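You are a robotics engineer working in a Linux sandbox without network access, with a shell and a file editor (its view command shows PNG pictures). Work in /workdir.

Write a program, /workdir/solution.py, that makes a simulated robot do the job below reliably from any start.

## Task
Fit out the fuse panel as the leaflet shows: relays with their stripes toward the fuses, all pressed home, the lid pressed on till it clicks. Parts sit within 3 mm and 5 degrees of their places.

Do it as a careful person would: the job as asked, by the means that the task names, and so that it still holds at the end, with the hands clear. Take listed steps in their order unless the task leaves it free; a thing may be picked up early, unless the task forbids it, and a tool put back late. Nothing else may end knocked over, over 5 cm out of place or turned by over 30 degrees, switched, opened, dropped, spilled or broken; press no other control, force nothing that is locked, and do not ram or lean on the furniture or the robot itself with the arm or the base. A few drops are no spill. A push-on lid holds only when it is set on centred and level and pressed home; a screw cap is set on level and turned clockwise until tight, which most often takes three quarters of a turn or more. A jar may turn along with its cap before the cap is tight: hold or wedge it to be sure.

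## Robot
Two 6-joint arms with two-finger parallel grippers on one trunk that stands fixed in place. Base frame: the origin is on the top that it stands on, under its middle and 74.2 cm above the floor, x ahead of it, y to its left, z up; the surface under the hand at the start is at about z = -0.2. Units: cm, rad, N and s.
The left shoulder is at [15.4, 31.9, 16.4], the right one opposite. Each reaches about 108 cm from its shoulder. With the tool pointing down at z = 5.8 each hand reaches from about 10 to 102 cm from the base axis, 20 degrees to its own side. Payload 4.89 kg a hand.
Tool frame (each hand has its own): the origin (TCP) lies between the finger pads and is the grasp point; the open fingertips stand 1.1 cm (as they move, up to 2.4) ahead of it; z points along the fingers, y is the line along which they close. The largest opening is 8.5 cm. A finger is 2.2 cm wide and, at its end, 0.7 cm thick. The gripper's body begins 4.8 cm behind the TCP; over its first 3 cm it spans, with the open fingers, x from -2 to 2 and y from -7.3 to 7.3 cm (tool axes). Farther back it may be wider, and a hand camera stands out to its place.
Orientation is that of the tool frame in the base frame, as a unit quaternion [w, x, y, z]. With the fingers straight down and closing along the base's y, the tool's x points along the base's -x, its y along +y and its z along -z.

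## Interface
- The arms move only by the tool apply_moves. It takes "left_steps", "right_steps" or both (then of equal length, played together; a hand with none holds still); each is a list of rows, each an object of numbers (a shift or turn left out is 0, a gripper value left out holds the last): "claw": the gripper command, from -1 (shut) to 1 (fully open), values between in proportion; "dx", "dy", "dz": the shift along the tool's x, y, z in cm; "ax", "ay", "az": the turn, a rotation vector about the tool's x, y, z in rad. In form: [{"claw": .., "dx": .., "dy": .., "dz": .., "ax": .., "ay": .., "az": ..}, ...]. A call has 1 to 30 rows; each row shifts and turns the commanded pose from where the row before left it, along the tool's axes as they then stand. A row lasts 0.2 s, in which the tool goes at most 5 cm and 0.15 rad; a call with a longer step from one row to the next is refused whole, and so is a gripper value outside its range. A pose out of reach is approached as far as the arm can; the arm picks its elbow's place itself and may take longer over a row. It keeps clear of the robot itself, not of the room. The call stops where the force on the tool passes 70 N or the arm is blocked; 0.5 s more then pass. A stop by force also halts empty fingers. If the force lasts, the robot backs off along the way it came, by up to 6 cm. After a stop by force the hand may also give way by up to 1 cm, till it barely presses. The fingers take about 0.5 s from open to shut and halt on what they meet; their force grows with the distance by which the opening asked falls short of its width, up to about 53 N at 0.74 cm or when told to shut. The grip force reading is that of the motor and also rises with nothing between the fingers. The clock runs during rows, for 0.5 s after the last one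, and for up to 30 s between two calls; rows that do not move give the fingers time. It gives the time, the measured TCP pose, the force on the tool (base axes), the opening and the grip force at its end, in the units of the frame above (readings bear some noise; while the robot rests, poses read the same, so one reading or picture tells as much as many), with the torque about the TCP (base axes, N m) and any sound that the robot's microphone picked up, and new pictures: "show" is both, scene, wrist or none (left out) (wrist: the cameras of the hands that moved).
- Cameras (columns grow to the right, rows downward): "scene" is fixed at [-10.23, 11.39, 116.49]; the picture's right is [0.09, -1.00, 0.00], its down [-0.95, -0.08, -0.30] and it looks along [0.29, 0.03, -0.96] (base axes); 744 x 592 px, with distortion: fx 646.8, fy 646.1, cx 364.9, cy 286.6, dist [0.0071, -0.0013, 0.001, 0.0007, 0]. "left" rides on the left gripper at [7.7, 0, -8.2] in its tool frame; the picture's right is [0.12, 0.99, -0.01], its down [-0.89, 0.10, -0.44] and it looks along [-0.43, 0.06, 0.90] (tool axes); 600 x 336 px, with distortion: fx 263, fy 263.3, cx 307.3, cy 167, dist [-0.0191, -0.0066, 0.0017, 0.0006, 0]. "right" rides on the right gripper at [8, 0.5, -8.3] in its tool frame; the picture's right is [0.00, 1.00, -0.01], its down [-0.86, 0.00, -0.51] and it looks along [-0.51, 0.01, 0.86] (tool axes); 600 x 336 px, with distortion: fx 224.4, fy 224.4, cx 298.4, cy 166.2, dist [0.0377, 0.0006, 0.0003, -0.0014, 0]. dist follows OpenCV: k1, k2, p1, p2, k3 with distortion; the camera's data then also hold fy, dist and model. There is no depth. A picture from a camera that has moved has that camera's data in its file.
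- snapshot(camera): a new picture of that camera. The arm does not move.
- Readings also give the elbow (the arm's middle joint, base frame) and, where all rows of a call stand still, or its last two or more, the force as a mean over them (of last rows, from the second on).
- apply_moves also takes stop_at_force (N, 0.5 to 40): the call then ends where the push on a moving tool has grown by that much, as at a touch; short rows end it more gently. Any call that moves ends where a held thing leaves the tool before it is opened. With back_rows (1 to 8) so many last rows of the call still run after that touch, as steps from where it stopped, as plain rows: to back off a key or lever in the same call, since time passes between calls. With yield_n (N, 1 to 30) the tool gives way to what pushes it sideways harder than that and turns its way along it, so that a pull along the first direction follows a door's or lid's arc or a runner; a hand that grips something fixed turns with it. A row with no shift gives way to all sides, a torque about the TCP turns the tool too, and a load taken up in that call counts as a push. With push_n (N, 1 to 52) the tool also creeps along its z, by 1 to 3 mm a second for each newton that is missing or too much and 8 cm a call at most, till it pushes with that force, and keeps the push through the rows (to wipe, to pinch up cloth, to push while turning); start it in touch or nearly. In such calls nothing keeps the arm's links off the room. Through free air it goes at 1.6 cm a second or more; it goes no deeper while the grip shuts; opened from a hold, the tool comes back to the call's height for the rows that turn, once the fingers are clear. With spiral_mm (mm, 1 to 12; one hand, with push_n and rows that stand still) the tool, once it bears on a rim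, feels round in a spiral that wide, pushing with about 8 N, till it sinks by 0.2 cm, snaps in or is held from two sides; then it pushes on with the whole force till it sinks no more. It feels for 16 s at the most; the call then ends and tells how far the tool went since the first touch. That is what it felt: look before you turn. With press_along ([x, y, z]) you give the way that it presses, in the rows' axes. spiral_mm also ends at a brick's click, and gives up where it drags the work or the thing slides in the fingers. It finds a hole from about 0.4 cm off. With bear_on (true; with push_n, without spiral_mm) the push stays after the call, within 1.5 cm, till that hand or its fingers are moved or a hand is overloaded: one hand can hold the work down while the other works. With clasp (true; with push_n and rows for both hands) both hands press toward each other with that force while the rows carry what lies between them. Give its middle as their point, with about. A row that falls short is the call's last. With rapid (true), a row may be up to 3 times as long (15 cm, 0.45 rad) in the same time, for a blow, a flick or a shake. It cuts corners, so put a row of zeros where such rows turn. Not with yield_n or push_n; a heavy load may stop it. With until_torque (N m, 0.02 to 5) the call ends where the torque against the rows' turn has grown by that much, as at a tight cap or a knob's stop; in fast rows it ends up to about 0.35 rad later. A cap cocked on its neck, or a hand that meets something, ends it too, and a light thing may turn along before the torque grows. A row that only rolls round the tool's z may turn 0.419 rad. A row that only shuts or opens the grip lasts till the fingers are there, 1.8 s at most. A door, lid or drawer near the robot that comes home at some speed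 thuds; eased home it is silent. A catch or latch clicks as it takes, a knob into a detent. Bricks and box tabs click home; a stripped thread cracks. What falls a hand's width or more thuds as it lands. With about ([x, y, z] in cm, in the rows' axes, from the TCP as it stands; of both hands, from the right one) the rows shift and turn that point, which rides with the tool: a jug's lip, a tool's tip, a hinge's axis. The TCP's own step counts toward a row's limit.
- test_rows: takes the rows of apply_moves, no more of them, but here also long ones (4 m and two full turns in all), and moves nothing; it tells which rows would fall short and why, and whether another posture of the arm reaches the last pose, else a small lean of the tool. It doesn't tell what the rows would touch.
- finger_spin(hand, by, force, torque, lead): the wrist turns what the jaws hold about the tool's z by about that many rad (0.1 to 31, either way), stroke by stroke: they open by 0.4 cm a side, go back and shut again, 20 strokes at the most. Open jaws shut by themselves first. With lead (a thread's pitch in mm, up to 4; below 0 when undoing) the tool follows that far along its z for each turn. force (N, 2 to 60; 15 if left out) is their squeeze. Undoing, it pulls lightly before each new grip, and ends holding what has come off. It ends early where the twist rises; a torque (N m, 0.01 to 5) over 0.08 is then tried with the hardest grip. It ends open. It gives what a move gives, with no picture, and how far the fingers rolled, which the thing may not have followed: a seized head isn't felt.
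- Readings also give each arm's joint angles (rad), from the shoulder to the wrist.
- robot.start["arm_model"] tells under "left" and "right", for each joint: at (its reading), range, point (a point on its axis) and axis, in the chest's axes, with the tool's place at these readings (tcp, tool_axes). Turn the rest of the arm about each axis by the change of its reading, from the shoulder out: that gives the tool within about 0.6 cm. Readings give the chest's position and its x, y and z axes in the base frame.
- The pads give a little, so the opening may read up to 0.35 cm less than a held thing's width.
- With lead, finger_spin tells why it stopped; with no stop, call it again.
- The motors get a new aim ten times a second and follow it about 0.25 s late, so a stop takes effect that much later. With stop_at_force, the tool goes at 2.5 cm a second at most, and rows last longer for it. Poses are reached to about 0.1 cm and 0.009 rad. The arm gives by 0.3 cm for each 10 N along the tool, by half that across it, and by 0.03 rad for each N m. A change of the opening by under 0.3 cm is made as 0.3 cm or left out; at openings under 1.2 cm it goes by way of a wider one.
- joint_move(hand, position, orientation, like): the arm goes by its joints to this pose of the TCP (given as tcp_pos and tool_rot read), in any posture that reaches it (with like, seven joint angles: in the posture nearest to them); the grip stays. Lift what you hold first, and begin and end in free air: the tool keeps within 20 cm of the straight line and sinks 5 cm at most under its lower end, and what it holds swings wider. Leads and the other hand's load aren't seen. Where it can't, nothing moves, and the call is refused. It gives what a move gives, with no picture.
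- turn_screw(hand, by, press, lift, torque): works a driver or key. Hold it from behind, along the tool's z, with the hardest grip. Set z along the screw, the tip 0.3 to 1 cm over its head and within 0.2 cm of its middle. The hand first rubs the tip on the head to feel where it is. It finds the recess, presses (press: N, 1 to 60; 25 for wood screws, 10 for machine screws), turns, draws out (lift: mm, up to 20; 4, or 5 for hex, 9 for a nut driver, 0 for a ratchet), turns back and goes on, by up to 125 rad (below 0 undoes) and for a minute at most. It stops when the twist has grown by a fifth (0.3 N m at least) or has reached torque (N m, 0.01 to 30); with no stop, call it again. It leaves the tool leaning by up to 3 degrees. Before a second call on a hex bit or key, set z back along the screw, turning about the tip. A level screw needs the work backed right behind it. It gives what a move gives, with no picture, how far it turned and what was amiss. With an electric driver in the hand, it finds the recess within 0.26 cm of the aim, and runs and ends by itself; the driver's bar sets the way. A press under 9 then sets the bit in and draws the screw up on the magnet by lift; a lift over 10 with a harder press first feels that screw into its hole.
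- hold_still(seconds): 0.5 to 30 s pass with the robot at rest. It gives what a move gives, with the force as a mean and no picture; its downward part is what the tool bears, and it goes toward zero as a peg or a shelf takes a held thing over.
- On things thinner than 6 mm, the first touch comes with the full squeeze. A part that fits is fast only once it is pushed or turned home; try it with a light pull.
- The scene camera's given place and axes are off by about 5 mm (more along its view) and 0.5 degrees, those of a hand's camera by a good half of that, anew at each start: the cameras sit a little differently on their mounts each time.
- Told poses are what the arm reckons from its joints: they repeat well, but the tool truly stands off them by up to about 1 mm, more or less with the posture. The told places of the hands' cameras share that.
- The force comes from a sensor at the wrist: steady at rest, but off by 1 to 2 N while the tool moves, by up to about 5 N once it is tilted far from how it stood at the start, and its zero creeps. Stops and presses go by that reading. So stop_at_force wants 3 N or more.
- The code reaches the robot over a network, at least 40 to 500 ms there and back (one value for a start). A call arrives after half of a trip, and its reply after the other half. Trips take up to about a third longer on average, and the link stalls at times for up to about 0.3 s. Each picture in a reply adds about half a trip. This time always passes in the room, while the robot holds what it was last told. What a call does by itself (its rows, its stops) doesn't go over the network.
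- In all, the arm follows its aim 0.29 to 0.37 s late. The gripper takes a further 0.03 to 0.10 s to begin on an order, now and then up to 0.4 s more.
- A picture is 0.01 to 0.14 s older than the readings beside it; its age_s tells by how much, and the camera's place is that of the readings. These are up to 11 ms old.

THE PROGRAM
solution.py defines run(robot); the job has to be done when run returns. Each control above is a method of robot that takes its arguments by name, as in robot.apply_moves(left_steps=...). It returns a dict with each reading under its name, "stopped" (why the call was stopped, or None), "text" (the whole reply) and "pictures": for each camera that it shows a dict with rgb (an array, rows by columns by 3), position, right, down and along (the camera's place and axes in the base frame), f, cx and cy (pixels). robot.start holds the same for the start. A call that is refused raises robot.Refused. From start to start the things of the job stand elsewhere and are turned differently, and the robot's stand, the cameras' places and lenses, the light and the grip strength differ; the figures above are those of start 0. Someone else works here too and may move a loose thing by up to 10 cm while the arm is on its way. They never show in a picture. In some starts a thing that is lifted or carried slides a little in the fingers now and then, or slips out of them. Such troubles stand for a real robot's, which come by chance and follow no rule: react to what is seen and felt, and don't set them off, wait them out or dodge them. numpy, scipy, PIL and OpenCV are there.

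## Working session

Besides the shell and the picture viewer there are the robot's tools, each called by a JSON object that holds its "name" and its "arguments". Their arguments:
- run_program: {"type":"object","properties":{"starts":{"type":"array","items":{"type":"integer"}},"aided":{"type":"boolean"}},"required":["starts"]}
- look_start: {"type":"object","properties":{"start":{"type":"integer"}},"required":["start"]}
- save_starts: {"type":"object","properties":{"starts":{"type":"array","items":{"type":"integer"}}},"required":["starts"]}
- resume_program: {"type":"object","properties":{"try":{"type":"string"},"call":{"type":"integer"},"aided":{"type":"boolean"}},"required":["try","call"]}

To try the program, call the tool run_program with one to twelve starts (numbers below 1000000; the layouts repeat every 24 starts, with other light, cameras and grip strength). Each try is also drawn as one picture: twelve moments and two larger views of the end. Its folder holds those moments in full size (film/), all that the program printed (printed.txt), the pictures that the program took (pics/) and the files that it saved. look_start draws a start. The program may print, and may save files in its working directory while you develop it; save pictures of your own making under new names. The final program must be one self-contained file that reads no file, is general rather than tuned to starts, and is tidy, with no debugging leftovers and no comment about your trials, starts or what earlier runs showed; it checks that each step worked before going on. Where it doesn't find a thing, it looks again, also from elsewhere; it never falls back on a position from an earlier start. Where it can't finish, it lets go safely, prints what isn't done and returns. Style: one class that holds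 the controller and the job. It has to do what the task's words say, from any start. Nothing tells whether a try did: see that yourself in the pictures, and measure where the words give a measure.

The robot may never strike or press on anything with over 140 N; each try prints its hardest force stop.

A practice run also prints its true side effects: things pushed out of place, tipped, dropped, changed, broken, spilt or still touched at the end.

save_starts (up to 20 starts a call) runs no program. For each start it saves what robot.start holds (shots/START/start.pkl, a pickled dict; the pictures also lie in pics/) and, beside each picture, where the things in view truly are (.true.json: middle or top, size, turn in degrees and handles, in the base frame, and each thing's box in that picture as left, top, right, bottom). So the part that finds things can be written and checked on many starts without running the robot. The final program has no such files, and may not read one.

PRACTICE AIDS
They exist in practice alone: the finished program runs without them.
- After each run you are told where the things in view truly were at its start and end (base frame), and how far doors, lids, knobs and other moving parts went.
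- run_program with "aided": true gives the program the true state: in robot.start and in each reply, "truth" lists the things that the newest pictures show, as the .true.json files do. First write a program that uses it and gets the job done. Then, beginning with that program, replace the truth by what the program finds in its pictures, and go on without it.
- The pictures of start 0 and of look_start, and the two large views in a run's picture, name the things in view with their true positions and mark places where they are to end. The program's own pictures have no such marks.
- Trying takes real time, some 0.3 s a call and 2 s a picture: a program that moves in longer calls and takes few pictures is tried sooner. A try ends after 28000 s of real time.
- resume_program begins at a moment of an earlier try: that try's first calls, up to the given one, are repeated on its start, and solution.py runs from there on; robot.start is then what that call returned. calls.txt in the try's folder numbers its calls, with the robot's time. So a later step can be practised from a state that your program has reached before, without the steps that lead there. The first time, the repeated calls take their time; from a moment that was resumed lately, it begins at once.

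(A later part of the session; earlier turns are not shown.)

{"name": "run_program", "arguments": {"starts": [211,235,169,171,173,175,177,179,180,183,186,188], "aided": false}}

```text
start 211: the program ran to its end; ended at 1472 s after 748 calls; force stops 0; side effects: none; picture: runs/051_start211/film.png
truly, at the start (base frame, cm): blade fuse middle [15.0, 14.4, 0.0], turned -46.0 degrees; blade fuse middle [49.2, 11.1, 0.0], turned -104.0 degrees; blade fuse middle [5.0, 26.9, 0.0], turned 91.0 degrees; blade fuse middle [40.3, 7.8, 0.0], turned 15.0 degrees; blade fuse middle [14.8, 48.8, 0.0], turned -142.0 degrees; blade fuse middle [35.9, 20.7, 0.0], turned -130.0 degrees; blade fuse middle [9.5, 22.4, 0.0], turned 121.0 degrees; blade fuse middle [44.4, 31.4, 0.0], turned 180.0 degrees; blade fuse middle [12.4, 29.6, 0.0], turned -173.0 degrees; blade fuse middle [44.3, 16.2, 0.0], turned -56.0 degrees; cube relay middle [17.9, -4.2, 0.8], turned -122.0 degrees; cube relay middle [48.7, 0.8, 0.8], turned 80.0 degrees; cube relay middle [15.4, -18.4, 0.8], turned 157.0 degrees; cube relay middle [31.7, -17.1, 2.3], turned -3.0 degrees; cube relay middle [21.7, -12.2, 0.8], turned -9.0 degrees; panel lid middle [47.4, -21.6, 2.7], turned -81.0 degrees
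truly, at the end (base frame, cm): blade fuse middle [27.0, 2.5, 3.7], turned -80.0 degrees; blade fuse middle [22.7, 5.5, 3.7], turned 100.0 degrees; blade fuse middle [21.5, 12.4, 3.7], turned 100.0 degrees; blade fuse middle [25.8, 9.6, 3.7], turned -80.0 degrees; blade fuse middle [24.0, -1.6, 3.8], turned -80.0 degrees; blade fuse middle [27.6, -0.9, 3.7], turned 100.0 degrees; blade fuse middle [22.1, 8.9, 3.7], turned 100.0 degrees; blade fuse middle [26.4, 6.1, 3.7], turned 100.0 degrees; blade fuse middle [23.3, 1.9, 3.7], turned 100.0 degrees; blade fuse middle [25.1, 13.1, 3.7], turned -80.0 degrees; cube relay middle [29.4, 13.7, 4.0], turned -80.0 degrees; cube relay middle [31.2, 3.3, 4.0], turned -80.0 degrees; cube relay middle [30.0, 10.3, 4.0], turned -80.0 degrees; cube relay middle [30.6, 6.8, 4.0], turned -80.0 degrees; cube relay middle [31.8, -0.2, 4.0], turned -80.0 degrees; panel lid middle [26.8, 6.1, 5.2], turned -80.0 degrees
The panel is fitted out and its lid is on.

start 235: the program ran to its end; ended at 1566 s after 690 calls; force stops 0; side effects: none; picture: runs/051_start235/film.png
truly, at the start (base frame, cm): blade fuse middle [15.0, 14.4, 0.0], turned -46.0 degrees; blade fuse middle [49.2, 11.1, 0.0], turned -104.0 degrees; blade fuse middle [5.0, 26.9, 0.0], turned 91.0 degrees; blade fuse middle [40.3, 7.8, 0.0], turned 15.0 degrees; blade fuse middle [14.8, 48.8, 0.0], turned -142.0 degrees; blade fuse middle [35.9, 20.7, 0.0], turned -130.0 degrees; blade fuse middle [9.5, 22.4, 0.0], turned 121.0 degrees; blade fuse middle [44.4, 31.4, 0.0], turned 180.0 degrees; blade fuse middle [44.3, 16.2, 0.0], turned -56.0 degrees; cube relay middle [17.9, -4.2, 0.8], turned -122.0 degrees; cube relay middle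 [48.7, 0.8, 0.8], turned 80.0 degrees; cube relay middle [15.4, -18.4, 0.8], turned 157.0 degrees; cube relay middle [31.7, -17.1, 2.3], turned -3.0 degrees; cube relay middle [21.7, -12.2, 0.8], turned -9.0 degrees; panel lid middle [47.4, -21.6, 2.7], turned -81.0 degrees; fuse holder middle [28.9, 34.0, 0.5], turned 107.0 degrees
truly, at the end (base frame, cm): blade fuse middle [22.7, 5.5, 3.7], turned 100.0 degrees; blade fuse middle [27.0, 2.6, 3.7], turned 100.0 degrees; blade fuse middle [21.5, 12.4, 3.7], turned -80.0 degrees; blade fuse middle [25.8, 9.6, 3.7], turned 100.0 degrees; blade fuse middle [23.9, -1.6, 3.7], turned -80.0 degrees; blade fuse middle [22.1, 8.9, 3.7], turned -80.0 degrees; blade fuse middle [27.6, -0.9, 3.7], turned 100.0 degrees; blade fuse middle [26.4, 6.1, 3.7], turned -80.0 degrees; blade fuse middle [23.3, 1.9, 3.7], turned 100.0 degrees; blade fuse middle [25.1, 13.1, 3.7], turned -80.0 degrees; cube relay middle [29.4, 13.8, 4.0], turned -80.0 degrees; cube relay middle [31.2, 3.3, 4.0], turned -80.0 degrees; cube relay middle [30.0, 10.3, 4.0], turned -80.0 degrees; cube relay middle [30.6, 6.8, 4.0], turned -80.0 degrees; cube relay middle [31.9, -0.2, 4.0], turned -80.0 degrees; panel lid middle [26.8, 6.1, 5.2], turned -80.0 degrees
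fit_seat[(1, 1)]: the fuse slipped out of the fingers
The panel is fitted out and its lid is on.

start 169: the program ran to its end; ended at 1612 s after 716 calls; force stops 0; side effects: none; picture: runs/051_start169/film.png
truly, at the start (base frame, cm): blade fuse middle [32.4, 2.2, 0.2], turned 91.0 degrees; blade fuse middle [39.4, 1.6, 0.2], turned 110.0 degrees; blade fuse middle [7.8, -7.1, 0.2], turned 45.0 degrees; blade fuse middle [5.6, 13.8, 0.2], turned 72.0 degrees; blade fuse middle [43.5, 27.4, 0.2], turned -62.0 degrees; blade fuse middle [35.5, 19.9, 0.2], turned 88.0 degrees; blade fuse middle [6.7, 7.1, 0.2], turned -39.0 degrees; blade fuse middle [16.2, -3.2, 0.2], turned 118.0 degrees; blade fuse middle [16.7, 5.1, 0.2], turned 80.0 degrees; blade fuse middle [32.1, 30.9, 0.2], turned -144.0 degrees; cube relay middle [11.7, -15.1, 1.1], turned -53.0 degrees; cube relay middle [38.8, -21.3, 1.1], turned 31.0 degrees; cube relay middle [20.9, -30.0, 1.1], turned 96.0 degrees; cube relay middle [46.4, -2.6, 1.1], turned 92.0 degrees; cube relay middle [45.9, -9.1, 1.1], turned -113.0 degrees; panel lid middle [42.3, -39.3, 2.9], turned 101.0 degrees
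truly, at the end (base frame, cm): blade fuse middle [24.2, -11.7, 3.9], turned 101.0 degrees; blade fuse middle [28.5, -14.5, 3.9], turned 101.0 degrees; blade fuse middle [25.6, -18.7, 3.9], turned 101.0 degrees; blade fuse middle [27.2, -7.5, 3.9], turned 101.0 degrees; blade fuse middle [22.8, -4.8, 3.9], turned -79.0 degrees; blade fuse middle [29.2, -17.9, 3.9], turned 101.0 degrees; blade fuse middle [23.6, -8.3, 3.9], turned 101.0 degrees; blade fuse middle [27.9, -11.0, 3.9], turned 101.0 degrees; blade fuse middle [26.5, -4.2, 3.9], turned 101.0 degrees; blade fuse middle [24.9, -15.2, 3.9], turned 101.0 degrees; cube relay middle [32.7, -13.6, 4.2], turned -78.0 degrees; cube relay middle [30.6, -3.2, 4.2], turned -78.0 degrees; cube relay middle [31.4, -6.7, 4.2], turned -79.0 degrees; cube relay middle [32.0, -10.1, 4.2], turned -79.0 degrees; cube relay middle [33.4, -17.0, 4.3], turned -79.0 degrees; panel lid middle [28.2, -10.9, 5.3], turned 101.0 degrees
fit_seat[(1, 1)]: the hands find no place to meet
The panel is fitted out and its lid is on.

start 171: the program ran to its end; ended at 1648 s after 673 calls; force stops 0; side effects: none; picture: runs/051_start171/film.png
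truly, at the start (base frame, cm): blade fuse middle [8.8, 26.0, -0.4], turned -119.0 degrees; blade fuse middle [22.0, 34.9, -0.4], turned -15.0 degrees; blade fuse middle [18.3, 10.7, -0.4], turned -102.0 degrees; blade fuse middle [49.2, 35.4, -0.4], turned -85.0 degrees; blade fuse middle [24.8, 25.5, -0.4], turned 63.0 degrees; blade fuse middle [49.5, 18.9, -0.4], turned 105.0 degrees; blade fuse middle [40.3, 15.1, -0.4], turned -8.0 degrees; blade fuse middle [42.1, 41.7, -0.4], turned -38.0 degrees; blade fuse middle [41.8, 8.2, -0.4], turned 17.0 degrees; blade fuse middle [49.3, 6.7, -0.4], turned -116.0 degrees; cube relay middle [28.6, -8.6, 0.5], turned -32.0 degrees; cube relay middle [47.4, -6.9, 0.5], turned -126.0 degrees; cube relay middle [45.8, 0.1, 0.5], turned 136.0 degrees; cube relay middle [26.9, -14.1, 0.5], turned 143.0 degrees; panel lid middle [42.2, -24.0, 2.3], turned -78.0 degrees; fuse panel leaflet middle [63.6, -6.0, 12.8], turned -94.0 degrees
truly, at the end (base frame, cm): blade fuse middle [25.4, 7.0, 3.4], turned 87.0 degrees; blade fuse middle [28.9, 3.3, 3.4], turned 87.0 degrees; blade fuse middle [29.3, 10.4, 3.3], turned 87.0 degrees; blade fuse middle [25.8, 14.2, 3.3], turned -93.0 degrees; blade fuse middle [25.0, -0.1, 3.3], turned 87.0 degrees; blade fuse middle [28.7, -0.3, 3.3], turned 87.0 degrees; blade fuse middle [25.6, 10.6, 3.3], turned -93.0 degrees; blade fuse middle [29.1, 6.8, 3.4], turned 87.0 degrees; blade fuse middle [25.2, 3.5, 3.3], turned -93.0 degrees; blade fuse middle [29.5, 13.9, 3.3], turned 87.0 degrees; cube relay middle [33.8, 13.6, 3.7], turned -93.0 degrees; cube relay middle [33.2, 3.1, 3.6], turned -93.0 degrees; cube relay middle [33.6, 10.2, 3.6], turned -93.0 degrees; cube relay middle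 [33.4, 6.6, 3.6], turned -94.0 degrees; cube relay middle [33.0, -0.5, 3.6], turned -93.0 degrees; panel lid middle [29.5, 6.8, 4.8], turned -93.0 degrees
The panel is fitted out and its lid is on.

start 173: the program ran to its end; ended at 1599 s after 660 calls; force stops 0; side effects: none; picture: runs/051_start173/film.png
truly, at the start (base frame, cm): blade fuse middle [24.7, 44.2, -0.4], turned -23.0 degrees; blade fuse middle [45.0, -2.3, -0.4], turned -141.0 degrees; blade fuse middle [30.5, 46.8, -0.4], turned 44.0 degrees; blade fuse middle [21.2, 31.2, -0.4], turned 39.0 degrees; blade fuse middle [51.3, 16.3, -0.4], turned -82.0 degrees; blade fuse middle [44.3, 20.8, -0.4], turned 149.0 degrees; blade fuse middle [21.3, 13.0, -0.4], turned 177.0 degrees; blade fuse middle [28.1, 17.1, -0.4], turned 1.0 degrees; blade fuse middle [43.7, 12.8, -0.4], turned 13.0 degrees; blade fuse middle [50.1, 30.6, -0.4], turned 14.0 degrees; cube relay middle [12.7, -0.7, 0.5], turned -27.0 degrees; cube relay middle [16.8, -12.9, 0.5], turned -155.0 degrees; cube relay middle [27.8, -44.6, 0.5], turned -95.0 degrees; cube relay middle [18.8, -6.5, 0.5], turned 30.0 degrees; cube relay middle [38.6, -32.0, 0.5], turned -73.0 degrees; panel lid middle [51.6, -31.2, 2.5], turned 91.0 degrees
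truly, at the end (base frame, cm): blade fuse middle [30.7, -3.1, 3.5], turned -89.0 degrees; blade fuse middle [26.7, 0.6, 3.5], turned 91.0 degrees; blade fuse middle [26.6, 8.0, 3.5], turned 91.0 degrees; blade fuse middle [30.6, 4.4, 3.6], turned 91.0 degrees; blade fuse middle [26.8, -6.9, 3.6], turned -89.0 degrees; blade fuse middle [30.8, -6.9, 3.5], turned 91.0 degrees; blade fuse middle [26.7, 4.3, 3.6], turned 91.0 degrees; blade fuse middle [30.7, 0.6, 3.5], turned -89.0 degrees; blade fuse middle [30.5, 8.2, 3.5], turned 91.0 degrees; blade fuse middle [26.8, -3.2, 3.5], turned 91.0 degrees; cube relay middle [35.2, -3.1, 3.9], turned -89.0 degrees; cube relay middle [35.1, 8.1, 3.9], turned -89.0 degrees; cube relay middle [35.1, 4.5, 3.9], turned -89.0 degrees; cube relay middle [35.2, 0.7, 3.9], turned -89.0 degrees; cube relay middle [35.3, -6.8, 3.9], turned -89.0 degrees; panel lid middle [31.0, 0.6, 5.1], turned 91.0 degrees
fit_seat[(0, 1)]: the jaws did not close on the relay
The panel is fitted out and its lid is on.

start 175: the program ran to its end; ended at 1329 s after 652 calls; force stops 0; side effects: none; picture: runs/051_start175/film.png
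truly, at the start (base frame, cm): blade fuse middle [39.4, 28.2, 0.4], turned -35.0 degrees; blade fuse middle [33.0, 47.6, 0.4], turned -30.0 degrees; blade fuse middle [46.1, 28.2, 0.4], turned -153.0 degrees; blade fuse middle [17.8, 33.4, 0.4], turned -151.0 degrees; blade fuse middle [43.0, -5.2, 0.4], turned 120.0 degrees; blade fuse middle [40.8, 8.7, 0.4], turned 151.0 degrees; blade fuse middle [43.5, 16.0, 0.4], turned -173.0 degrees; cube relay middle [32.3, -12.7, 1.3], turned -36.0 degrees; cube relay middle [4.1, -26.7, 1.3], turned 132.0 degrees; cube relay middle [10.5, -14.3, 1.3], turned 25.0 degrees; cube relay middle [37.0, 1.8, 1.3], turned 4.0 degrees; cube relay middle [25.9, -40.5, 1.3], turned 62.0 degrees; panel lid middle [45.2, -27.7, 3.2], turned 107.0 degrees; fuse panel leaflet middle [60.4, 3.8, 12.3], turned -97.0 degrees
truly, at the end (base frame, cm): blade fuse middle [19.6, 0.8, 4.2], turned 84.0 degrees; blade fuse middle [22.9, -3.2, 4.2], turned 84.0 degrees; blade fuse middle [18.8, -6.4, 4.2], turned 84.0 degrees; blade fuse middle [20.3, 7.9, 4.2], turned 84.0 degrees; blade fuse middle [23.7, 3.9, 4.2], turned 84.0 degrees; blade fuse middle [22.6, -6.7, 4.2], turned 84.0 degrees; blade fuse middle [19.9, 4.3, 4.2], turned 84.0 degrees; blade fuse middle [23.3, 0.4, 4.2], turned -96.0 degrees; blade fuse middle [19.2, -2.8, 4.2], turned 84.0 degrees; blade fuse middle [24.0, 7.5, 4.2], turned 84.0 degrees; cube relay middle [28.3, 7.1, 4.4], turned -95.0 degrees; cube relay middle [27.3, -3.6, 4.5], turned -96.0 degrees; cube relay middle [28.0, 3.5, 4.4], turned -95.0 degrees; cube relay middle [26.9, -7.2, 4.5], turned -95.0 degrees; cube relay middle [27.6, -0.1, 4.5], turned -96.0 degrees; panel lid middle [23.7, 0.3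, 5.6], turned 84.0 degrees
fit_seat[(0, 0)]: the jaws did not close on the relay
The panel is fitted out and its lid is on.

start 177: the program ran to its end; ended at 1481 s after 673 calls; force stops 0; side effects: none; picture: runs/051_start177/film.png
truly, at the start (base frame, cm): blade fuse middle [12.1, 21.5, 0.4], turned -41.0 degrees; blade fuse middle [44.7, 20.9, 0.4], turned -76.0 degrees; blade fuse middle [37.0, 12.6, 0.4], turned -50.0 degrees; blade fuse middle [20.4, 32.0, 0.4], turned 108.0 degrees; blade fuse middle [54.6, 24.0, 0.4], turned 84.0 degrees; blade fuse middle [33.0, 45.7, 0.4], turned -22.0 degrees; blade fuse middle [43.4, 7.4, 0.4], turned -21.0 degrees; blade fuse middle [52.0, 15.4, 0.4], turned 19.0 degrees; blade fuse middle [52.0, 29.6, 0.4], turned 10.0 degrees; blade fuse middle [15.8, 3.3, 0.4], turned -142.0 degrees; cube relay middle [5.3, -24.2, 1.3], turned 103.0 degrees; cube relay middle [51.5, -5.6, 1.3], turned -132.0 degrees; cube relay middle [35.9, -46.3, 1.3], turned 111.0 degrees; cube relay middle [48.1, 0.0, 1.3], turned -12.0 degrees; cube relay middle [13.8, -14.2, 1.3], turned -171.0 degrees; panel lid middle [45.5, -28.0, 3.1], turned 169.0 degrees
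truly, at the end (base frame, cm): blade fuse middle [27.3, 0.6, 4.1], turned 87.0 degrees; blade fuse middle [30.8, -3.1, 4.1], turned -93.0 degrees; blade fuse middle [31.2, 3.9, 4.1], turned 87.0 degrees; blade fuse middle [26.9, -6.4, 4.2], turned 87.0 degrees; blade fuse middle [27.7, 7.7, 4.1], turned 87.0 degrees; blade fuse middle [27.5, 4.1, 4.2], turned 87.0 degrees; blade fuse middle [30.6, -6.7, 4.1], turned 87.0 degrees; blade fuse middle [31.0, 0.4, 4.1], turned 87.0 degrees; blade fuse middle [27.1, -2.9, 4.1], turned 87.0 degrees; blade fuse middle [31.4, 7.5, 4.1], turned 87.0 degrees; cube relay middle [35.6, 7.3, 4.4], turned -93.0 degrees; cube relay middle [35.1, -3.4, 4.4], turned -92.0 degrees; cube relay middle [35.4, 3.8, 4.5], turned -93.0 degrees; cube relay middle [34.9, -6.9, 4.4], turned -93.0 degrees; cube relay middle [35.3, 0.2, 4.5], turned -93.0 degrees; panel lid middle [31.4, 0.4, 5.6], turned 87.0 degrees
fit_seat[(1, 0)]: the jaws did not close on the fuse
The panel is fitted out and its lid is on.

start 179: the program ran to its end; ended at 1683 s after 728 calls; force stops 1, the hardest at 70 N; side effects: none; picture: runs/051_start179/film.png
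truly, at the start (base frame, cm): blade fuse middle [49.7, 31.8, 0.3], turned -44.0 degrees; blade fuse middle [47.6, 41.6, 0.3], turned 15.0 degrees; blade fuse middle [42.2, 27.4, 0.3], turned 158.0 degrees; blade fuse middle [51.5, 14.2, 0.3], turned -112.0 degrees; blade fuse middle [42.2, -3.1, 0.3], turned -149.0 degrees; blade fuse middle [28.3, 23.1, 0.3], turned -151.0 degrees; blade fuse middle [42.1, 9.1, 0.3], turned 174.0 degrees; blade fuse middle [17.2, 30.7, 0.3], turned 28.0 degrees; blade fuse middle [52.1, 20.7, 0.3], turned -105.0 degrees; blade fuse middle [25.1, 30.0, 0.3], turned -23.0 degrees; cube relay middle [14.9, -16.1, 1.2], turned -115.0 degrees; cube relay middle [18.8, -2.8, 1.2], turned 91.0 degrees; cube relay middle [8.0, -25.1, 1.2], turned 106.0 degrees; cube relay middle [19.3, 7.5, 1.2], turned -40.0 degrees; cube relay middle [25.0, -38.4, 1.2], turned 144.0 degrees; panel lid middle [44.6, -24.2, 3.1], turned 152.0 degrees
truly, at the end (base frame, cm): blade fuse middle [30.4, 4.7, 4.2], turned -95.0 degrees; blade fuse middle [27.0, 8.4, 4.2], turned 85.0 degrees; blade fuse middle [27.5, 15.6, 4.1], turned 85.0 degrees; blade fuse middle [26.4, 1.4, 4.1], turned 85.0 degrees; blade fuse middle [31.0, 11.8, 4.1], turned -95.0 degrees; blade fuse middle [30.1, 1.1, 4.1], turned -95.0 degrees; blade fuse middle [27.3, 12.0, 4.1], turned 85.0 degrees; blade fuse middle [30.7, 8.2, 4.1], turned 85.0 degrees; blade fuse middle [26.7, 5.0, 4.1], turned -95.0 degrees; blade fuse middle [31.3, 15.2, 4.1], turned 85.0 degrees; cube relay middle [34.7, 4.3, 4.4], turned -94.0 degrees; cube relay middle [35.6, 14.9, 4.4], turned -94.0 degrees; cube relay middle [35.2, 11.3, 4.5], turned -95.0 degrees; cube relay middle [34.5, 0.7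, 4.4], turned -94.0 degrees; cube relay middle [35.0, 7.8, 4.4], turned -94.0 degrees; panel lid middle [31.1, 8.2, 5.6], turned -95.0 degrees
fit_seat[(1, 2)]: the hands find no place to meet
The panel is fitted out and its lid is on.

start 180: the program ran to its end; ended at 5647 s after 2405 calls; force stops 0; side effects: none; picture: runs/051_start180/film.png
truly, at the start (base frame, cm): blade fuse middle [42.0, 2.2, -0.5], turned -55.0 degrees; blade fuse middle [8.9, 18.3, -0.5], turned 63.0 degrees; blade fuse middle [45.7, 11.8, -0.5], turned -143.0 degrees; blade fuse middle [28.4, 12.4, -0.5], turned 89.0 degrees; blade fuse middle [45.4, -5.0, -0.5], turned -53.0 degrees; blade fuse middle [16.9, 15.6, -0.5], turned -129.0 degrees; blade fuse middle [23.0, 14.8, -0.5], turned 10.0 degrees; blade fuse middle [48.3, 18.3, -0.5], turned 67.0 degrees; blade fuse middle [20.0, 8.2, -0.5], turned 9.0 degrees; cube relay middle [11.5, -20.0, 0.4], turned -120.0 degrees; cube relay middle [15.5, -27.3, 0.4], turned 166.0 degrees; cube relay middle [33.2, -14.9, 0.4], turned -35.0 degrees; cube relay middle [18.8, -10.8, 0.4], turned 20.0 degrees; cube relay middle [1.8, -20.5, 0.4], turned -34.0 degrees; panel lid middle [39.1, -28.7, 2.2], turned 161.0 degrees; fuse panel leaflet middle [64.6, -3.7, 12.8], turned -89.0 degrees
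truly, at the end (base frame, cm): blade fuse middle [29.0, -1.0, 3.2], turned 87.0 degrees; blade fuse middle [8.9, 18.3, -0.5], turned 63.0 degrees; blade fuse middle [29.4, 6.0, 3.2], turned 86.0 degrees; blade fuse middle [23.1, 23.7, -0.5], turned 91.0 degrees; blade fuse middle [45.4, -5.0, -0.5], turned -53.0 degrees; blade fuse middle [28.8, -4.5, 3.2], turned 87.0 degrees; blade fuse middle [29.2, 2.5, 3.2], turned 87.0 degrees; blade fuse middle [42.6, -15.3, -0.5], turned -91.0 degrees; blade fuse middle [45.7, 4.7, -0.5], turned 59.0 degrees; cube relay middle [33.3, -1.3, 3.5], turned -93.0 degrees; cube relay middle [44.1, 12.8, 0.8], turned -90.0 degrees; cube relay middle [33.7, 5.8, 3.5], turned -93.0 degrees; cube relay middle [33.1, -4.8, 3.5], turned -93.0 degrees; cube relay middle [33.5, 2.3, 3.5], turned -93.0 degrees; panel lid middle [39.1, -28.7, 2.2], turned 161.0 degrees; fuse holder middle [35.9, 28.0, 0.0], turned -63.0 degrees
fit_seat[(0, 0)]: the relay does not go into its socket
fit_seat[(0, 0)]: the jaws did not close on the relay
fit_seat[(0, 0)]: the relay does not go into its socket
fit_seat[(0, 0)]: the relay does not go into its socket
fit_seat[(0, 0)]: the relay does not go into its socket
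fit_seat[(0, 0)]: the relay does not go into its socket
fit_seat[(0, 0)]: the relay does not go into its socket
fit_seat[(0, 0)]: the relay does not go into its socket
fit_seat[(0, 0)]: the relay does not go into its socket
fit_seat[(0, 0)]: the relay does not go into its socket
fit_seat[(0, 0)]: the relay does not go into its socket
fit_seat[(0, 0)]: the relay does not go into its socket
fit_seat[(0, 0)]: the relay does not go into its socket
fit_seat[(0, 0)]: the relay does not go into its socket
fit_seat[(0, 0)]: the relay does not go into its socket
fit_seat[(0, 0)]: the relay does not go into its socket
fit_seat[(1, 0)]: the fuse does not go into its socket
fit_seat[(1, 0)]: the fuse does not go into its socket
fit_seat[(1, 0)]: the fuse does not go into its socket
fit_seat[(1, 0)]: the fuse does not go into its socket
fit_seat[(1, 1)]: the part is not to be found
fit_seat[(0, 0)]: the relay does not go into its socket
fit_seat[(0, 0)]: the relay does not go into its socket
fit_seat[(0, 0)]: the relay does not go into its socket
fit_seat[(0, 0)]: the relay does not go into its socket
fit_seat[(1, 0)]: the fuse does not go into its socket
fit_seat[(1, 0)]: the fuse does not go into its socket
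fit_seat[(1, 0)]: the fuse does not go into its socket
fit_seat[(1, 0)]: the fuse does not go into its socket
fit_seat[(0, 0)]: the relay does not go into its socket
fit_seat[(0, 0)]: the relay does not go into its socket
fit_seat[(0, 0)]: the relay does not go into its socket
fit_seat[(0, 0)]: the relay does not go into its socket
fit_seat[(1, 0)]: the fuse does not go into its socket
fit_seat[(1, 0)]: the fuse does not go into its socket
fit_seat[(1, 0)]: the fuse does not go into its socket
fit_seat[(1, 0)]: the fuse does not go into its socket
fit_seat[(0, 0)]: the relay does not go into its socket
fit_seat[(0, 0)]: the relay does not go into its socket
fit_seat[(0, 0)]: the relay does not go into its socket
fit_seat[(0, 0)]: the relay does not go into its socket
Not done: the relay in row 1, place 1; the fuse in row 2, place 1; the fuse in row 3, place 1; the fuse in row 3, place 2; the fuse in row 3, place 3; the fuse in row 3, place 4; the fuse in row 3, place 5; the lid

start 183: the program ran to its end; ended at 1576 s after 695 calls; force stops 0; side effects: none; picture: runs/051_start183/film.png
truly, at the start (base frame, cm): blade fuse middle [31.7, 8.5, -0.1], turned 99.0 degrees; blade fuse middle [39.8, 21.4, -0.1], turned -106.0 degrees; blade fuse middle [32.4, 40.0, -0.1], turned -69.0 degrees; blade fuse middle [17.5, -8.6, -0.1], turned -155.0 degrees; blade fuse middle [17.9, -2.9, -0.1], turned 52.0 degrees; blade fuse middle [11.3, 15.8, -0.1], turned 49.0 degrees; blade fuse middle [23.5, 6.6, -0.1], turned 145.0 degrees; blade fuse middle [43.6, 1.9, -0.1], turned 62.0 degrees; blade fuse middle [23.0, 43.1, -0.1], turned 123.0 degrees; cube relay middle [20.6, -34.0, 0.8], turned -104.0 degrees; cube relay middle [40.3, -19.6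, 0.8], turned -44.0 degrees; cube relay middle [33.6, -30.1, 0.8], turned -66.0 degrees; cube relay middle [42.6, -8.9, 0.8], turned -4.0 degrees; cube relay middle [15.3, -20.3, 0.8], turned 36.0 degrees; panel lid middle [52.0, -40.8, 2.6], turned -90.0 degrees; fuse panel leaflet middle [58.4, -1.7, 12.4], turned -89.0 degrees
truly, at the end (base frame, cm): blade fuse middle [25.3, -5.8, 3.6], turned 94.0 degrees; blade fuse middle [29.2, -9.2, 3.6], turned 94.0 degrees; blade fuse middle [25.7, -12.9, 3.6], turned 94.0 degrees; blade fuse middle [28.7, -2.1, 3.7], turned 94.0 degrees; blade fuse middle [24.8, 1.1, 3.6], turned 94.0 degrees; blade fuse middle [25.0, -2.4, 3.6], turned -86.0 degrees; blade fuse middle [29.4, -12.7, 3.6], turned -86.0 degrees; blade fuse middle [28.9, -5.6, 3.6], turned 94.0 degrees; blade fuse middle [28.5, 1.4, 3.6], turned 94.0 degrees; blade fuse middle [25.5, -9.4, 3.6], turned -86.0 degrees; cube relay middle [33.4, -8.9, 3.9], turned -86.0 degrees; cube relay middle [32.7, 1.7, 3.9], turned -86.0 degrees; cube relay middle [32.9, -1.8, 4.0], turned -86.0 degrees; cube relay middle [33.1, -5.4, 3.9], turned -86.0 degrees; cube relay middle [33.7, -12.3, 3.9], turned -86.0 degrees; panel lid middle [29.3, -5.6, 5.0], turned -86.0 degrees
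The panel is fitted out and its lid is on.

start 186: the program ran to its end; ended at 1852 s after 901 calls; force stops 0; side effects: none; picture: runs/051_start186/film.png
truly, at the start (base frame, cm): blade fuse middle [18.1, 27.9, 0.3], turned 15.0 degrees; blade fuse middle [51.6, 4.5, 0.3], turned -148.0 degrees; blade fuse middle [19.5, 2.1, 0.3], turned 82.0 degrees; blade fuse middle [43.6, 16.4, 0.3], turned 54.0 degrees; blade fuse middle [49.1, 51.4, 0.3], turned -36.0 degrees; blade fuse middle [49.7, 21.8, 0.3], turned -62.0 degrees; blade fuse middle [20.3, 15.9, 0.3], turned -56.0 degrees; blade fuse middle [48.3, 30.8, 0.3], turned 109.0 degrees; blade fuse middle [28.2, 35.9, 0.3], turned 138.0 degrees; blade fuse middle [29.7, 21.5, 0.3], turned 72.0 degrees; cube relay middle [39.9, -29.6, 1.1], turned 56.0 degrees; cube relay middle [33.1, -10.7, 1.1], turned 53.0 degrees; cube relay middle [41.3, -21.4, 1.1], turned -92.0 degrees; cube relay middle [5.5, -23.4, 1.1], turned 131.0 degrees; cube relay middle [31.8, -19.7, 1.1], turned -9.0 degrees; panel lid middle [44.5, -7.9, 3.0], turned -101.0 degrees
truly, at the end (base frame, cm): blade fuse middle [29.4, 2.3, 4.1], turned -100.0 degrees; blade fuse middle [26.4, 6.4, 4.0], turned 80.0 degrees; blade fuse middle [25.1, -0.6, 4.0], turned 80.0 degrees; blade fuse middle [27.7, 13.4, 4.0], turned -100.0 degrees; blade fuse middle [30.7, 9.3, 4.0], turned -100.0 degrees; blade fuse middle [28.8, -1.3, 4.0], turned 80.0 degrees; blade fuse middle [27.0, 9.9, 4.1], turned 80.0 degrees; blade fuse middle [30.0, 5.7, 4.0], turned -100.0 degrees; blade fuse middle [25.8, 3.0, 4.0], turned 80.0 degrees; blade fuse middle [31.3, 12.8, 4.0], turned 80.0 degrees; cube relay middle [33.6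, 1.5, 4.3], turned -100.0 degrees; cube relay middle [35.6, 11.9, 4.3], turned -101.0 degrees; cube relay middle [34.9, 8.4, 4.4], turned -100.0 degrees; cube relay middle [33.0, -1.9, 4.4], turned -100.0 degrees; cube relay middle [34.2, 4.9, 4.4], turned -100.0 degrees; panel lid middle [30.4, 5.7, 5.5], turned -100.0 degrees
fit_seat[(0, 2)]: the relay slipped out of the fingers
fit_seat[(0, 4)]: the part is not to be found
fit_seat[(0, 4)]: the part is not to be found
fit_seat[(0, 4)]: no camera can be brought to look there
fit_seat[(1, 3)]: the hands find no place to meet
fit_seat[(2, 4)]: the jaws did not close on the fuse
The panel is fitted out and its lid is on.

start 188: the program ran to its end; ended at 1660 s after 818 calls; force stops 0; side effects: none; picture: runs/051_start188/film.png
truly, at the start (base frame, cm): blade fuse middle [25.1, 57.2, 0.0], turned -4.0 degrees; blade fuse middle [18.4, 36.2, 0.0], turned -10.0 degrees; blade fuse middle [46.9, 51.4, 0.0], turned 157.0 degrees; blade fuse middle [41.7, 22.4, 0.0], turned 3.0 degrees; blade fuse middle [18.1, 43.9, 0.0], turned 48.0 degrees; blade fuse middle [10.4, 30.3, 0.0], turned -170.0 degrees; blade fuse middle [29.5, 28.5, 0.0], turned -97.0 degrees; blade fuse middle [13.1, 22.1, 0.0], turned -64.0 degrees; blade fuse middle [43.3, 12.1, 0.0], turned -6.0 degrees; blade fuse middle [44.1, 28.1, 0.0], turned -2.0 degrees; cube relay middle [46.8, 4.5, 0.9], turned -90.0 degrees; cube relay middle [8.6, -20.4, 0.9], turned 146.0 degrees; cube relay middle [14.3, -5.2, 0.9], turned 69.0 degrees; cube relay middle [16.4, 10.0, 0.9], turned 160.0 degrees; cube relay middle [14.5, -19.4, 0.9], turned -66.0 degrees; panel lid middle [35.1, -20.7, 2.8], turned 86.0 degrees
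truly, at the end (base frame, cm): blade fuse middle [27.8, 10.0, 3.9], turned 84.0 degrees; blade fuse middle [24.4, 13.9, 3.8], turned -96.0 degrees; blade fuse middle [28.5, 17.2, 3.8], turned -96.0 degrees; blade fuse middle [25.1, 21.1, 3.8], turned -96.0 degrees; blade fuse middle [23.7, 6.8, 3.9], turned 84.0 degrees; blade fuse middle [24.7, 17.5, 3.9], turned 84.0 degrees; blade fuse middle [27.4, 6.4, 3.9], turned 84.0 degrees; blade fuse middle [28.1, 13.5, 3.8], turned 84.0 degrees; blade fuse middle [28.8, 20.6, 3.9], turned 84.0 degrees; blade fuse middle [24.0, 10.4, 3.8], turned 84.0 degrees; cube relay middle [32.1, 9.6, 4.1], turned -96.0 degrees; cube relay middle [33.2, 20.3, 4.1], turned -96.0 degrees; cube relay middle [32.8, 16.7, 4.1], turned -96.0 degrees; cube relay middle [32.5, 13.1, 4.1], turned -95.0 degrees; cube relay middle [31.7, 6.0, 4.1], turned -96.0 degrees; panel lid middle [28.5, 13.5, 5.3], turned 84.0 degrees
fit_seat[(0, 3)]: the relay has slid too far in the fingers
fit_seat[(0, 4)]: the jaws did not close on the relay
The panel is fitted out and its lid is on.
```

View /workdir/runs/051_start180/film.png

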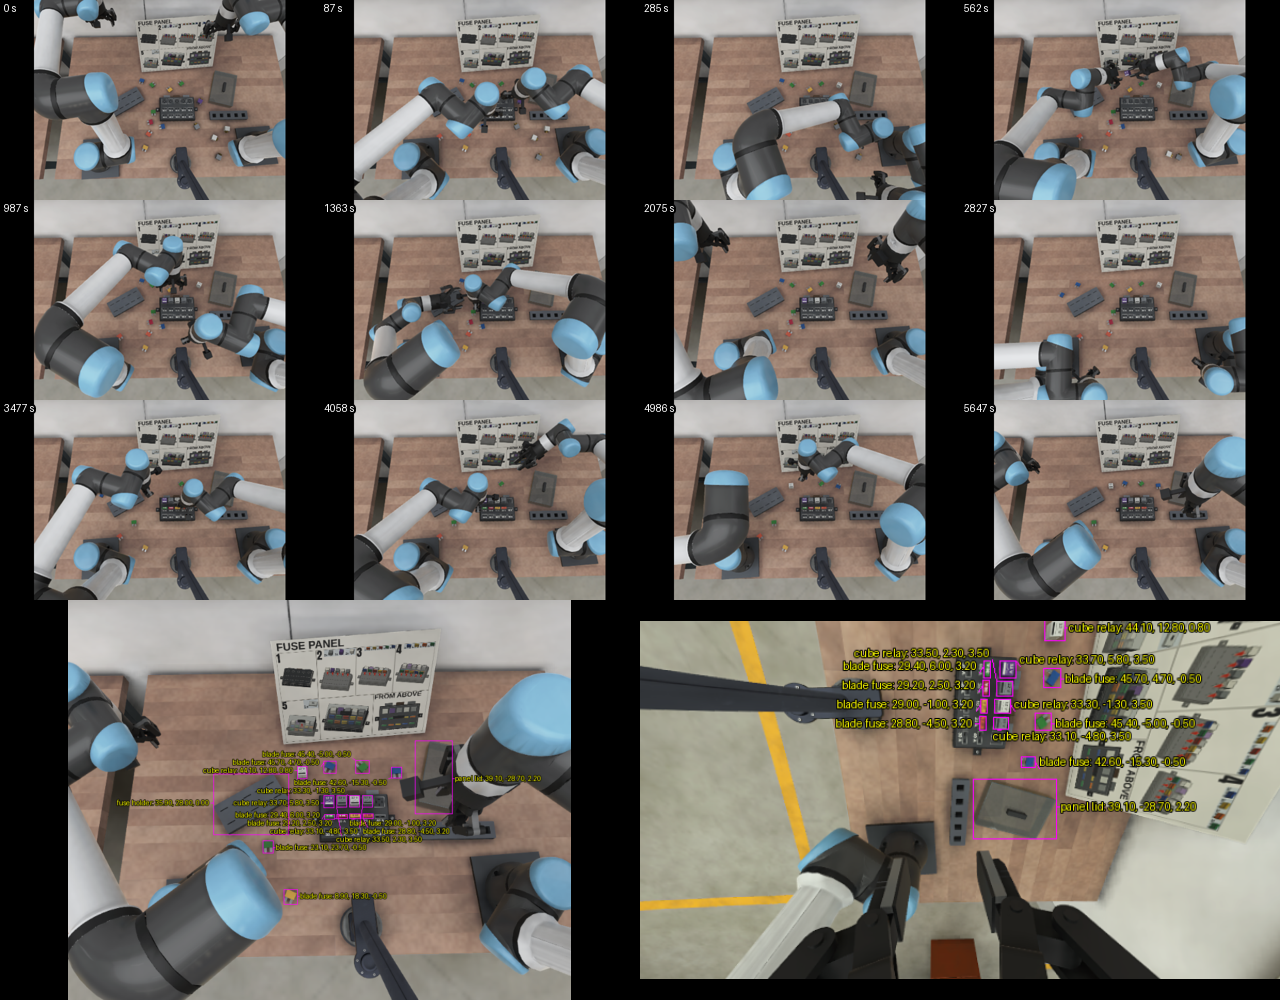

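```bash
cd /workdir && cp solution.py dev/final_c.py && ls runs/051_start180 && ls runs/051_start180/pics | head -40 && cat src/30_camera.py src/40_panel.py
```

```text
calls.txt
film
film.png
pics
printed.txt
solution.py
000_left.json
000_left.png
000_right.json
000_right.png
000_scene.json
000_scene.png
005_right.json
005_right.png
007_right.json
007_right.png
010_right.json
010_right.png
012_right.json
012_right.png
015_right.json
015_right.png
017_right.json
017_right.png
020_right.json
020_right.png
023_left.json
023_left.png
025_left.json
025_left.png
028_left.json
028_left.png
030_left.json
030_left.png
034_left.json
034_left.png
037_left.json
037_left.png
039_left.json
039_left.png
042_left.json
042_left.png
044_left.json
044_left.png
047_left.json
047_left.png

    # ------------------------------------------------------------------ cameras

    @staticmethod
    def told_pose(picture):
        return frame(picture["position"], picture["along"], picture["down"])

    def mount(self, hand):
        """The told place of a hand's camera in its tool frame."""
        mean = np.mean(self.mounts[hand], 0)
        return frame(mean[:3, 3], mean[:3, 2], mean[:3, 1])

    def look(self, hand):
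        """A new picture of a hand's camera, with the distance at which the robot itself blocks each ray."""
        picture = self.robot.snapshot(camera=hand)["pictures"][hand]
        told = self.told_pose(picture)
        self.mounts[hand].append(inv(self.tool(hand)) @ told)
        if hand not in self.rays:
            height, width = picture["rgb"].shape[:2]
            matrix = np.array([[picture["f"], 0, picture["cx"]], [0, picture["fy"], picture["cy"]], [0, 0, 1]])
            flat = cv2.undistortPoints(grid(range(height), range(width))[:, None, ::-1].copy(), matrix, np.array(picture["dist"]))
            self.rays[hand] = unit(np.insert(flat.reshape(height, width, 2), 2, 1, -1)).astype(np.float32)
        view = Item(hand=hand, picture=picture, told=told, pose=told @ self.lens[hand], tool=told @ inv(self.mount(hand)),
                    tone=self.tone(cv2.GaussianBlur(picture["rgb"].astype(np.float32), (0, 0), 0.7)))
        rays = self.rays[hand][1::3, 1::3]
        depth = np.full(rays.shape[:2], 999, np.float32)
        balls = np.vstack([self.mast()] + [self.body(side, self.joints(side), fine=True).all for side in HANDS])
        for *centre, radius in carry_balls(inv(view.pose), balls):
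            if norm(centre) > radius + 2.5:
                along = rays @ np.float32(centre)
                miss = np.dot(centre, centre) - along ** 2
                hit = (along > 0) & (miss < (1.1 * radius + 0.1) ** 2)
                depth[hit] = np.minimum(depth[hit], along[hit] - np.sqrt(np.maximum(radius ** 2 - miss[hit], 0)))
        view.robot = cv2.resize(depth, view.tone.shape[1::-1], interpolation=cv2.INTER_NEAREST)
        return view

    @staticmethod
    def tone(rgb):
        """Colours as log brightness, log red over green and log blue over green."""
        red, green, blue = np.moveaxis(np.log(np.asarray(rgb, np.float32) + 15), -1, 0)
        return np.stack([(red + green + blue) / 3, red - green, blue - green], -1)

    @staticmethod
    def project(view, points):
        """Pixel columns and rows of points; those out of the lens's field come out far off the picture."""
        local = (points - view.pose[:3, 3]) @ view.pose[:3, :3]
        depth = np.maximum(local[..., 2], 1e-3)
        x, y = local[..., 0] / depth, local[..., 1] / depth
        picture = view.picture
        k1, k2, p1, p2, k3 = picture["dist"]
        r = np.minimum(x * x + y * y, 4)
        gain = 1 + r * (k1 + r * (k2 + r * k3)) + 2 * np.clip(p1 * y + p2 * x, -0.1, 0.1)
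        return np.stack([(x * gain + p2 * r) * picture["f"] + picture["cx"],
                         (y * gain + p1 * r) * picture["fy"] + picture["cy"]], -1)

    @staticmethod
    def sample(image, pixels):
        """An image's values at any array of pixel places; zero off the picture."""
        flat = np.clip(pixels, -9, 9999).reshape(-1, 2).astype(np.float32)
        places = np.pad(flat, ((0, -len(flat) % 1024), (0, 0))).reshape(-1, 1024, 2)
        values = cv2.remap(image, places, None, cv2.INTER_LINEAR).reshape((-1,) + image.shape[2:])
        return values[:len(flat)].reshape(pixels.shape[:-1] + image.shape[2:])

    def in_sight(self, view, points, depth=None):
        """Which points are in the picture and not hidden, by the robot or by what a depth image holds."""
        pixels = np.rint(self.project(view, points))
        inside = np.all((pixels > 2) & (pixels < np.subtract(view.robot.shape[::-1], 3)), -1)
        return inside & (self.sample(view.robot if depth is None else depth, pixels) > norm(points - view.pose[:3, 3], axis=-1) - 0.2)

    @staticmethod
    def ray_depth(eye, rays, boxes):
        """How far rays from one point go until they meet a box."""
        depth = np.full(rays.shape[:-1], 999, np.float32)
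        for pose, half in boxes:
            origin, slope = (eye - pose[:3, 3]) @ pose[:3, :3], 1 / (rays @ pose[:3, :3] + 1e-9)
            enter, leave = (-origin * slope - half * np.abs(slope)).max(-1), (-origin * slope + half * np.abs(slope)).min(-1)
            depth = np.where((enter < leave) & (leave > 0), np.minimum(depth, enter), depth)
        return depth.astype(np.float32)

    def look_at(self, target, side, distance, hands=HANDS, down=None, loyalty=6.0):
        """Take a picture of a point from about the given side and distance; down sets the picture's turn."""
        target = np.asarray(target, float)
        leeway = np.interp(range(130), (0, 70, 129), (0, 0.6, 1.5))
        sides = unit(unit(side) + self.random.normal(size=(130, 3)) * leeway[:, None] + np.outer(ramp(leeway, 0.6, 1), Z))
        lengths = distance * (1 + self.random.uniform(0, 0.6, 130) * leeway)[sides[:, 2] > 0.35]
        sides = sides[sides[:, 2] > 0.35]
        eyes = target + sides * lengths[:, None]
        blocked = self.ray_depth(target, sides, [b for b in self.obstacles() if box_distance(target, [b]) > 0.9]) < lengths
        sight = np.insert(np.linspace(eyes, target, 12, axis=1)[:, 1:], 3, 1.5, -1)
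        angles = np.arange(0, 2 * np.pi, np.pi / 8)
        downs = np.stack([np.cos(angles), np.sin(angles), 0 * angles], -1)
        options = []
        for hand in hands:
            gaze = frame(self.mount(hand)[:3, 3], (-0.27, 0, 1), -X)
            joints, reached = self.inverse(hand, frame(eyes[:, None], -sides[:, None], downs) @ inv(gaze))
            arm = self.body(hand, joints, WIDEST)
            links = np.concatenate([arm.root, arm.forearm], -2)
            shaded = np.minimum(ball_gap(links, sight[:, None]), ball_gap(sight, self.posts(hand))[:, None]) < 0
            cost = loyalty * (norm(sides - unit(side), axis=1) + lengths / distance)[:, None] + 20 * (blocked[:, None] | shaded)
            crowded = ball_gap(arm.all, self.arm_balls(OTHER[hand])) < 2.5
            cost += self.effort(self.joints(hand), joints) + crowded * (50 if self.held[OTHER[hand]] else 1.5)
            if down is not None:
                cost += loyalty * norm(downs - down, axis=1)
            cost[~reached | (self.clearance(hand, joints, WIDEST) < 0.3)] = np.inf
            options += [(cost[i, j], hand, joints[i, j], sight[i]) for i, j in enumerate(cost.argmin(1)) if cost[i, j] < np.inf]
        for _, hand, joints, sight in sorted(options, key=lambda option: option[0])[:20:4]:
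            if self.try_travel(hand, joints, WIDEST, () if self.held[OTHER[hand]] else sight):
                return self.look(hand)
        raise RuntimeError("no camera can be brought to look there")

    # ------------------------------------------------------------------ the panel

    @staticmethod
    def seat_kind(seat):
        return "fuse" if seat[0] else "relay"

    def seat_pose(self, seat, hand=None):
        """The pose of a part that is pressed home in this seat, as the given hand reckons it."""
        row, column = seat
        head = np.array([(column - 2) * PITCH, ROWS[row], BODY[self.seat_kind(seat)][2]]) * self.scale
        return self.panel_for.get(hand, self.panel) @ frame(head, -Z, Y)

    def outline_points(self):
        """Points on the white outlines of the sockets at scale 1, and the direction across the line at each."""
        points, across = [], []
        for row, column in SEATS:
            width, height = OUTLINE[self.seat_kind((row, column))]
            middle = np.array([(column - 2) * PITCH, ROWS[row], 0])
            for side, share in product((-0.5, 0.5), (-0.25, 0.25)):
                points += [middle + (share * width, side * height, 0), middle + (side * width, share * (height - 1), 0)]
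                across += [Y, X]
        return np.array(points), np.array(across)

    def climb(self, score, start, spread, rounds=14, count=150):
        """Maximise a score over parameter rows by drawing ever closer round the best ones."""
        best, spread = np.array(start, float), np.array(spread, float)
        for _ in range(rounds):
            samples = best + self.random.normal(size=(count, len(best))) * spread
            samples[0] = best
            elite = samples[np.argsort(-score(samples))[:count // 12]]
            spread = 0.45 * spread + 0.45 * np.sqrt(np.mean((elite - best) ** 2, 0))
            best = np.average(elite, 0, np.linspace(1, 0.1, len(elite)) ** 2)
        return best, float(score(best[None])[0])

    @staticmethod
    def upright(place):
        """Poses from rows that begin with x, y, z and a turn about the vertical."""
        return shift(place[..., :3]) @ spin(Z, place[..., 3])

    def outline_score(self, view, blur):
        """A score for rows of x, y, z, turn and scale: how well the outlines meet bright lines in the picture."""
        points, _ = self.outline_points()
        blank = np.array([((column - 2) * PITCH + u, v, 0) for column in range(5) for u in (-0.5, 0.5) for v in (4.7, 3.7, 1.4, -3)])
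        grey = view.picture["rgb"].mean(-1).astype(np.float32)
        lines = cv2.morphologyEx(np.log(grey + 15), cv2.MORPH_TOPHAT, np.ones((5, 5)))
        lines = cv2.GaussianBlur(np.minimum(lines, 0.4), (0, 0), blur)

        def score(rows):
            place = self.upright(rows)
            on, off = (self.sample(lines, self.project(view, carry(place, p * rows[:, 4, None, None]))) for p in (points, blank))
            return on.mean(1) - off.mean(1)
        return score

    def find_panel(self, view):
        """The panel's rough pose from a wide picture, or None."""
        rows = grid(np.arange(15, 48, 0.7), np.arange(-25, 25, 0.7), [self.table + 3.5], np.arange(-2.3, -0.8, 0.08), [0.96])
        coarse, fine = self.outline_score(view, 2), self.outline_score(view, 1)
        scores = np.concatenate([coarse(batch) for batch in np.array_split(rows, 20)])
        fits = [self.climb(fine, rows[i], (0.3, 0.3, 0, 0.03, 0.03)) for i in np.argsort(-scores)[:8]]
        row, quality = max(fits, key=lambda fit: fit[1])
        return self.upright(row) if quality > 0.05 else None

    def measure_outlines(self, view, row):
        """Where the outlines cross the picture: which were seen, a pixel on each, and its normal there."""
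        points, across = self.outline_points()
        along = np.cross(Z, across)
        offsets = np.arange(-0.36, 0.361, 0.02)

        def pixels(local):
            return self.project(view, carry(self.upright(row), local * row[4]))

        strips = points[:, None, None] + offsets[:, None, None] * across[:, None, None] + np.linspace(-0.3, 0.3, 9)[:, None] * along[:, None, None]
        profile = self.sample(view.picture["rgb"].mean(-1).astype(np.float32), pixels(strips)).mean(-1)
        ridge = profile[:, 10:-10] - np.maximum(profile[:, :-20], profile[:, 20:])
        window = ridge.argmax(1)[:, None] + np.arange(21)
        peak = np.take_along_axis(profile, window, 1)
        weight = np.maximum(peak - peak.max(1, keepdims=True) + ridge.max(1, keepdims=True) / 2, 1e-6)
        found = points + np.average(offsets[window], 1, weight)[:, None] * across
        normal = unit(pixels(found + 0.1 * along) - pixels(found))[:, ::-1] * (1, -1)
        seen = (ridge.max(1) > 10) & self.in_sight(view, carry(self.upright(row), points * row[4]))
        return seen, pixels(found), normal

    def calibrate(self, hand, views):
        """Fit the panel's pose and size, and the true place of this hand's camera, to pictures of the outlines."""
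        points, _ = self.outline_points()
        guess = np.r_[self.panel[:3, 3], np.arctan2(self.panel[1, 0], self.panel[0, 0]), self.scale]
        marks = []
        for view in views:
            rows = guess + grid(*[np.arange(-1.5, 1.6, 0.25)] * 2, [0], [0], np.arange(-0.12, 0.13, 0.03))
            row = rows[self.outline_score(view, 2.5)(rows).argmax()]
            marks.append(self.measure_outlines(view, self.climb(self.outline_score(view, 1), row, (0.15, 0.15, 0, 0.015, 0.02))[0]))

        def misfit(values):
            world = carry(self.upright(values), points * values[4])
            lens = shift(values[5:8]) @ turn(values[8:])
            errors = [dot(self.project(Item(picture=view.picture, pose=view.told @ lens), world) - pixel, normal)[seen]
                      for view, (seen, pixel, normal) in zip(views, marks)]
            return np.concatenate(errors + [values[5:8], values[8:] * 60])

        fit = least_squares(misfit, np.r_[guess, np.zeros(6)], loss="soft_l1", f_scale=0.3, x_scale="jac")
        if np.median(np.abs(fit.fun)) > 0.4 or len(fit.fun) < 50 * len(views):
            raise RuntimeError("the pictures of the panel do not agree")
        self.lens[hand] = shift(fit.x[5:8]) @ turn(fit.x[8:])
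        self.panel_for[hand] = self.upright(fit.x)
        share = 1 / len(self.panel_for)
        both = guess + share * (fit.x[:5] - guess)
        self.panel, self.scale = self.upright(both), both[4]
        self.table = both[2] - PANEL_HEIGHT * self.scale

    def study_panel(self, hand):
        """Look at the panel from several sides with one hand, and calibrate on it."""
        right, back, _, middle = self.panel[:3].T
        toward = INWARD[hand] * right
        stations = [(Z + 0.27 * toward, -toward, 17), (Z - 0.6 * back, back, 18), (Z + 0.2 * back, back, 27), (Z - 0.27 * toward, toward, 17)]
        views = [self.look_at(middle - down, side, distance, [hand], down, loyalty=30) for side, down, distance in stations]
        self.calibrate(hand, views)
```

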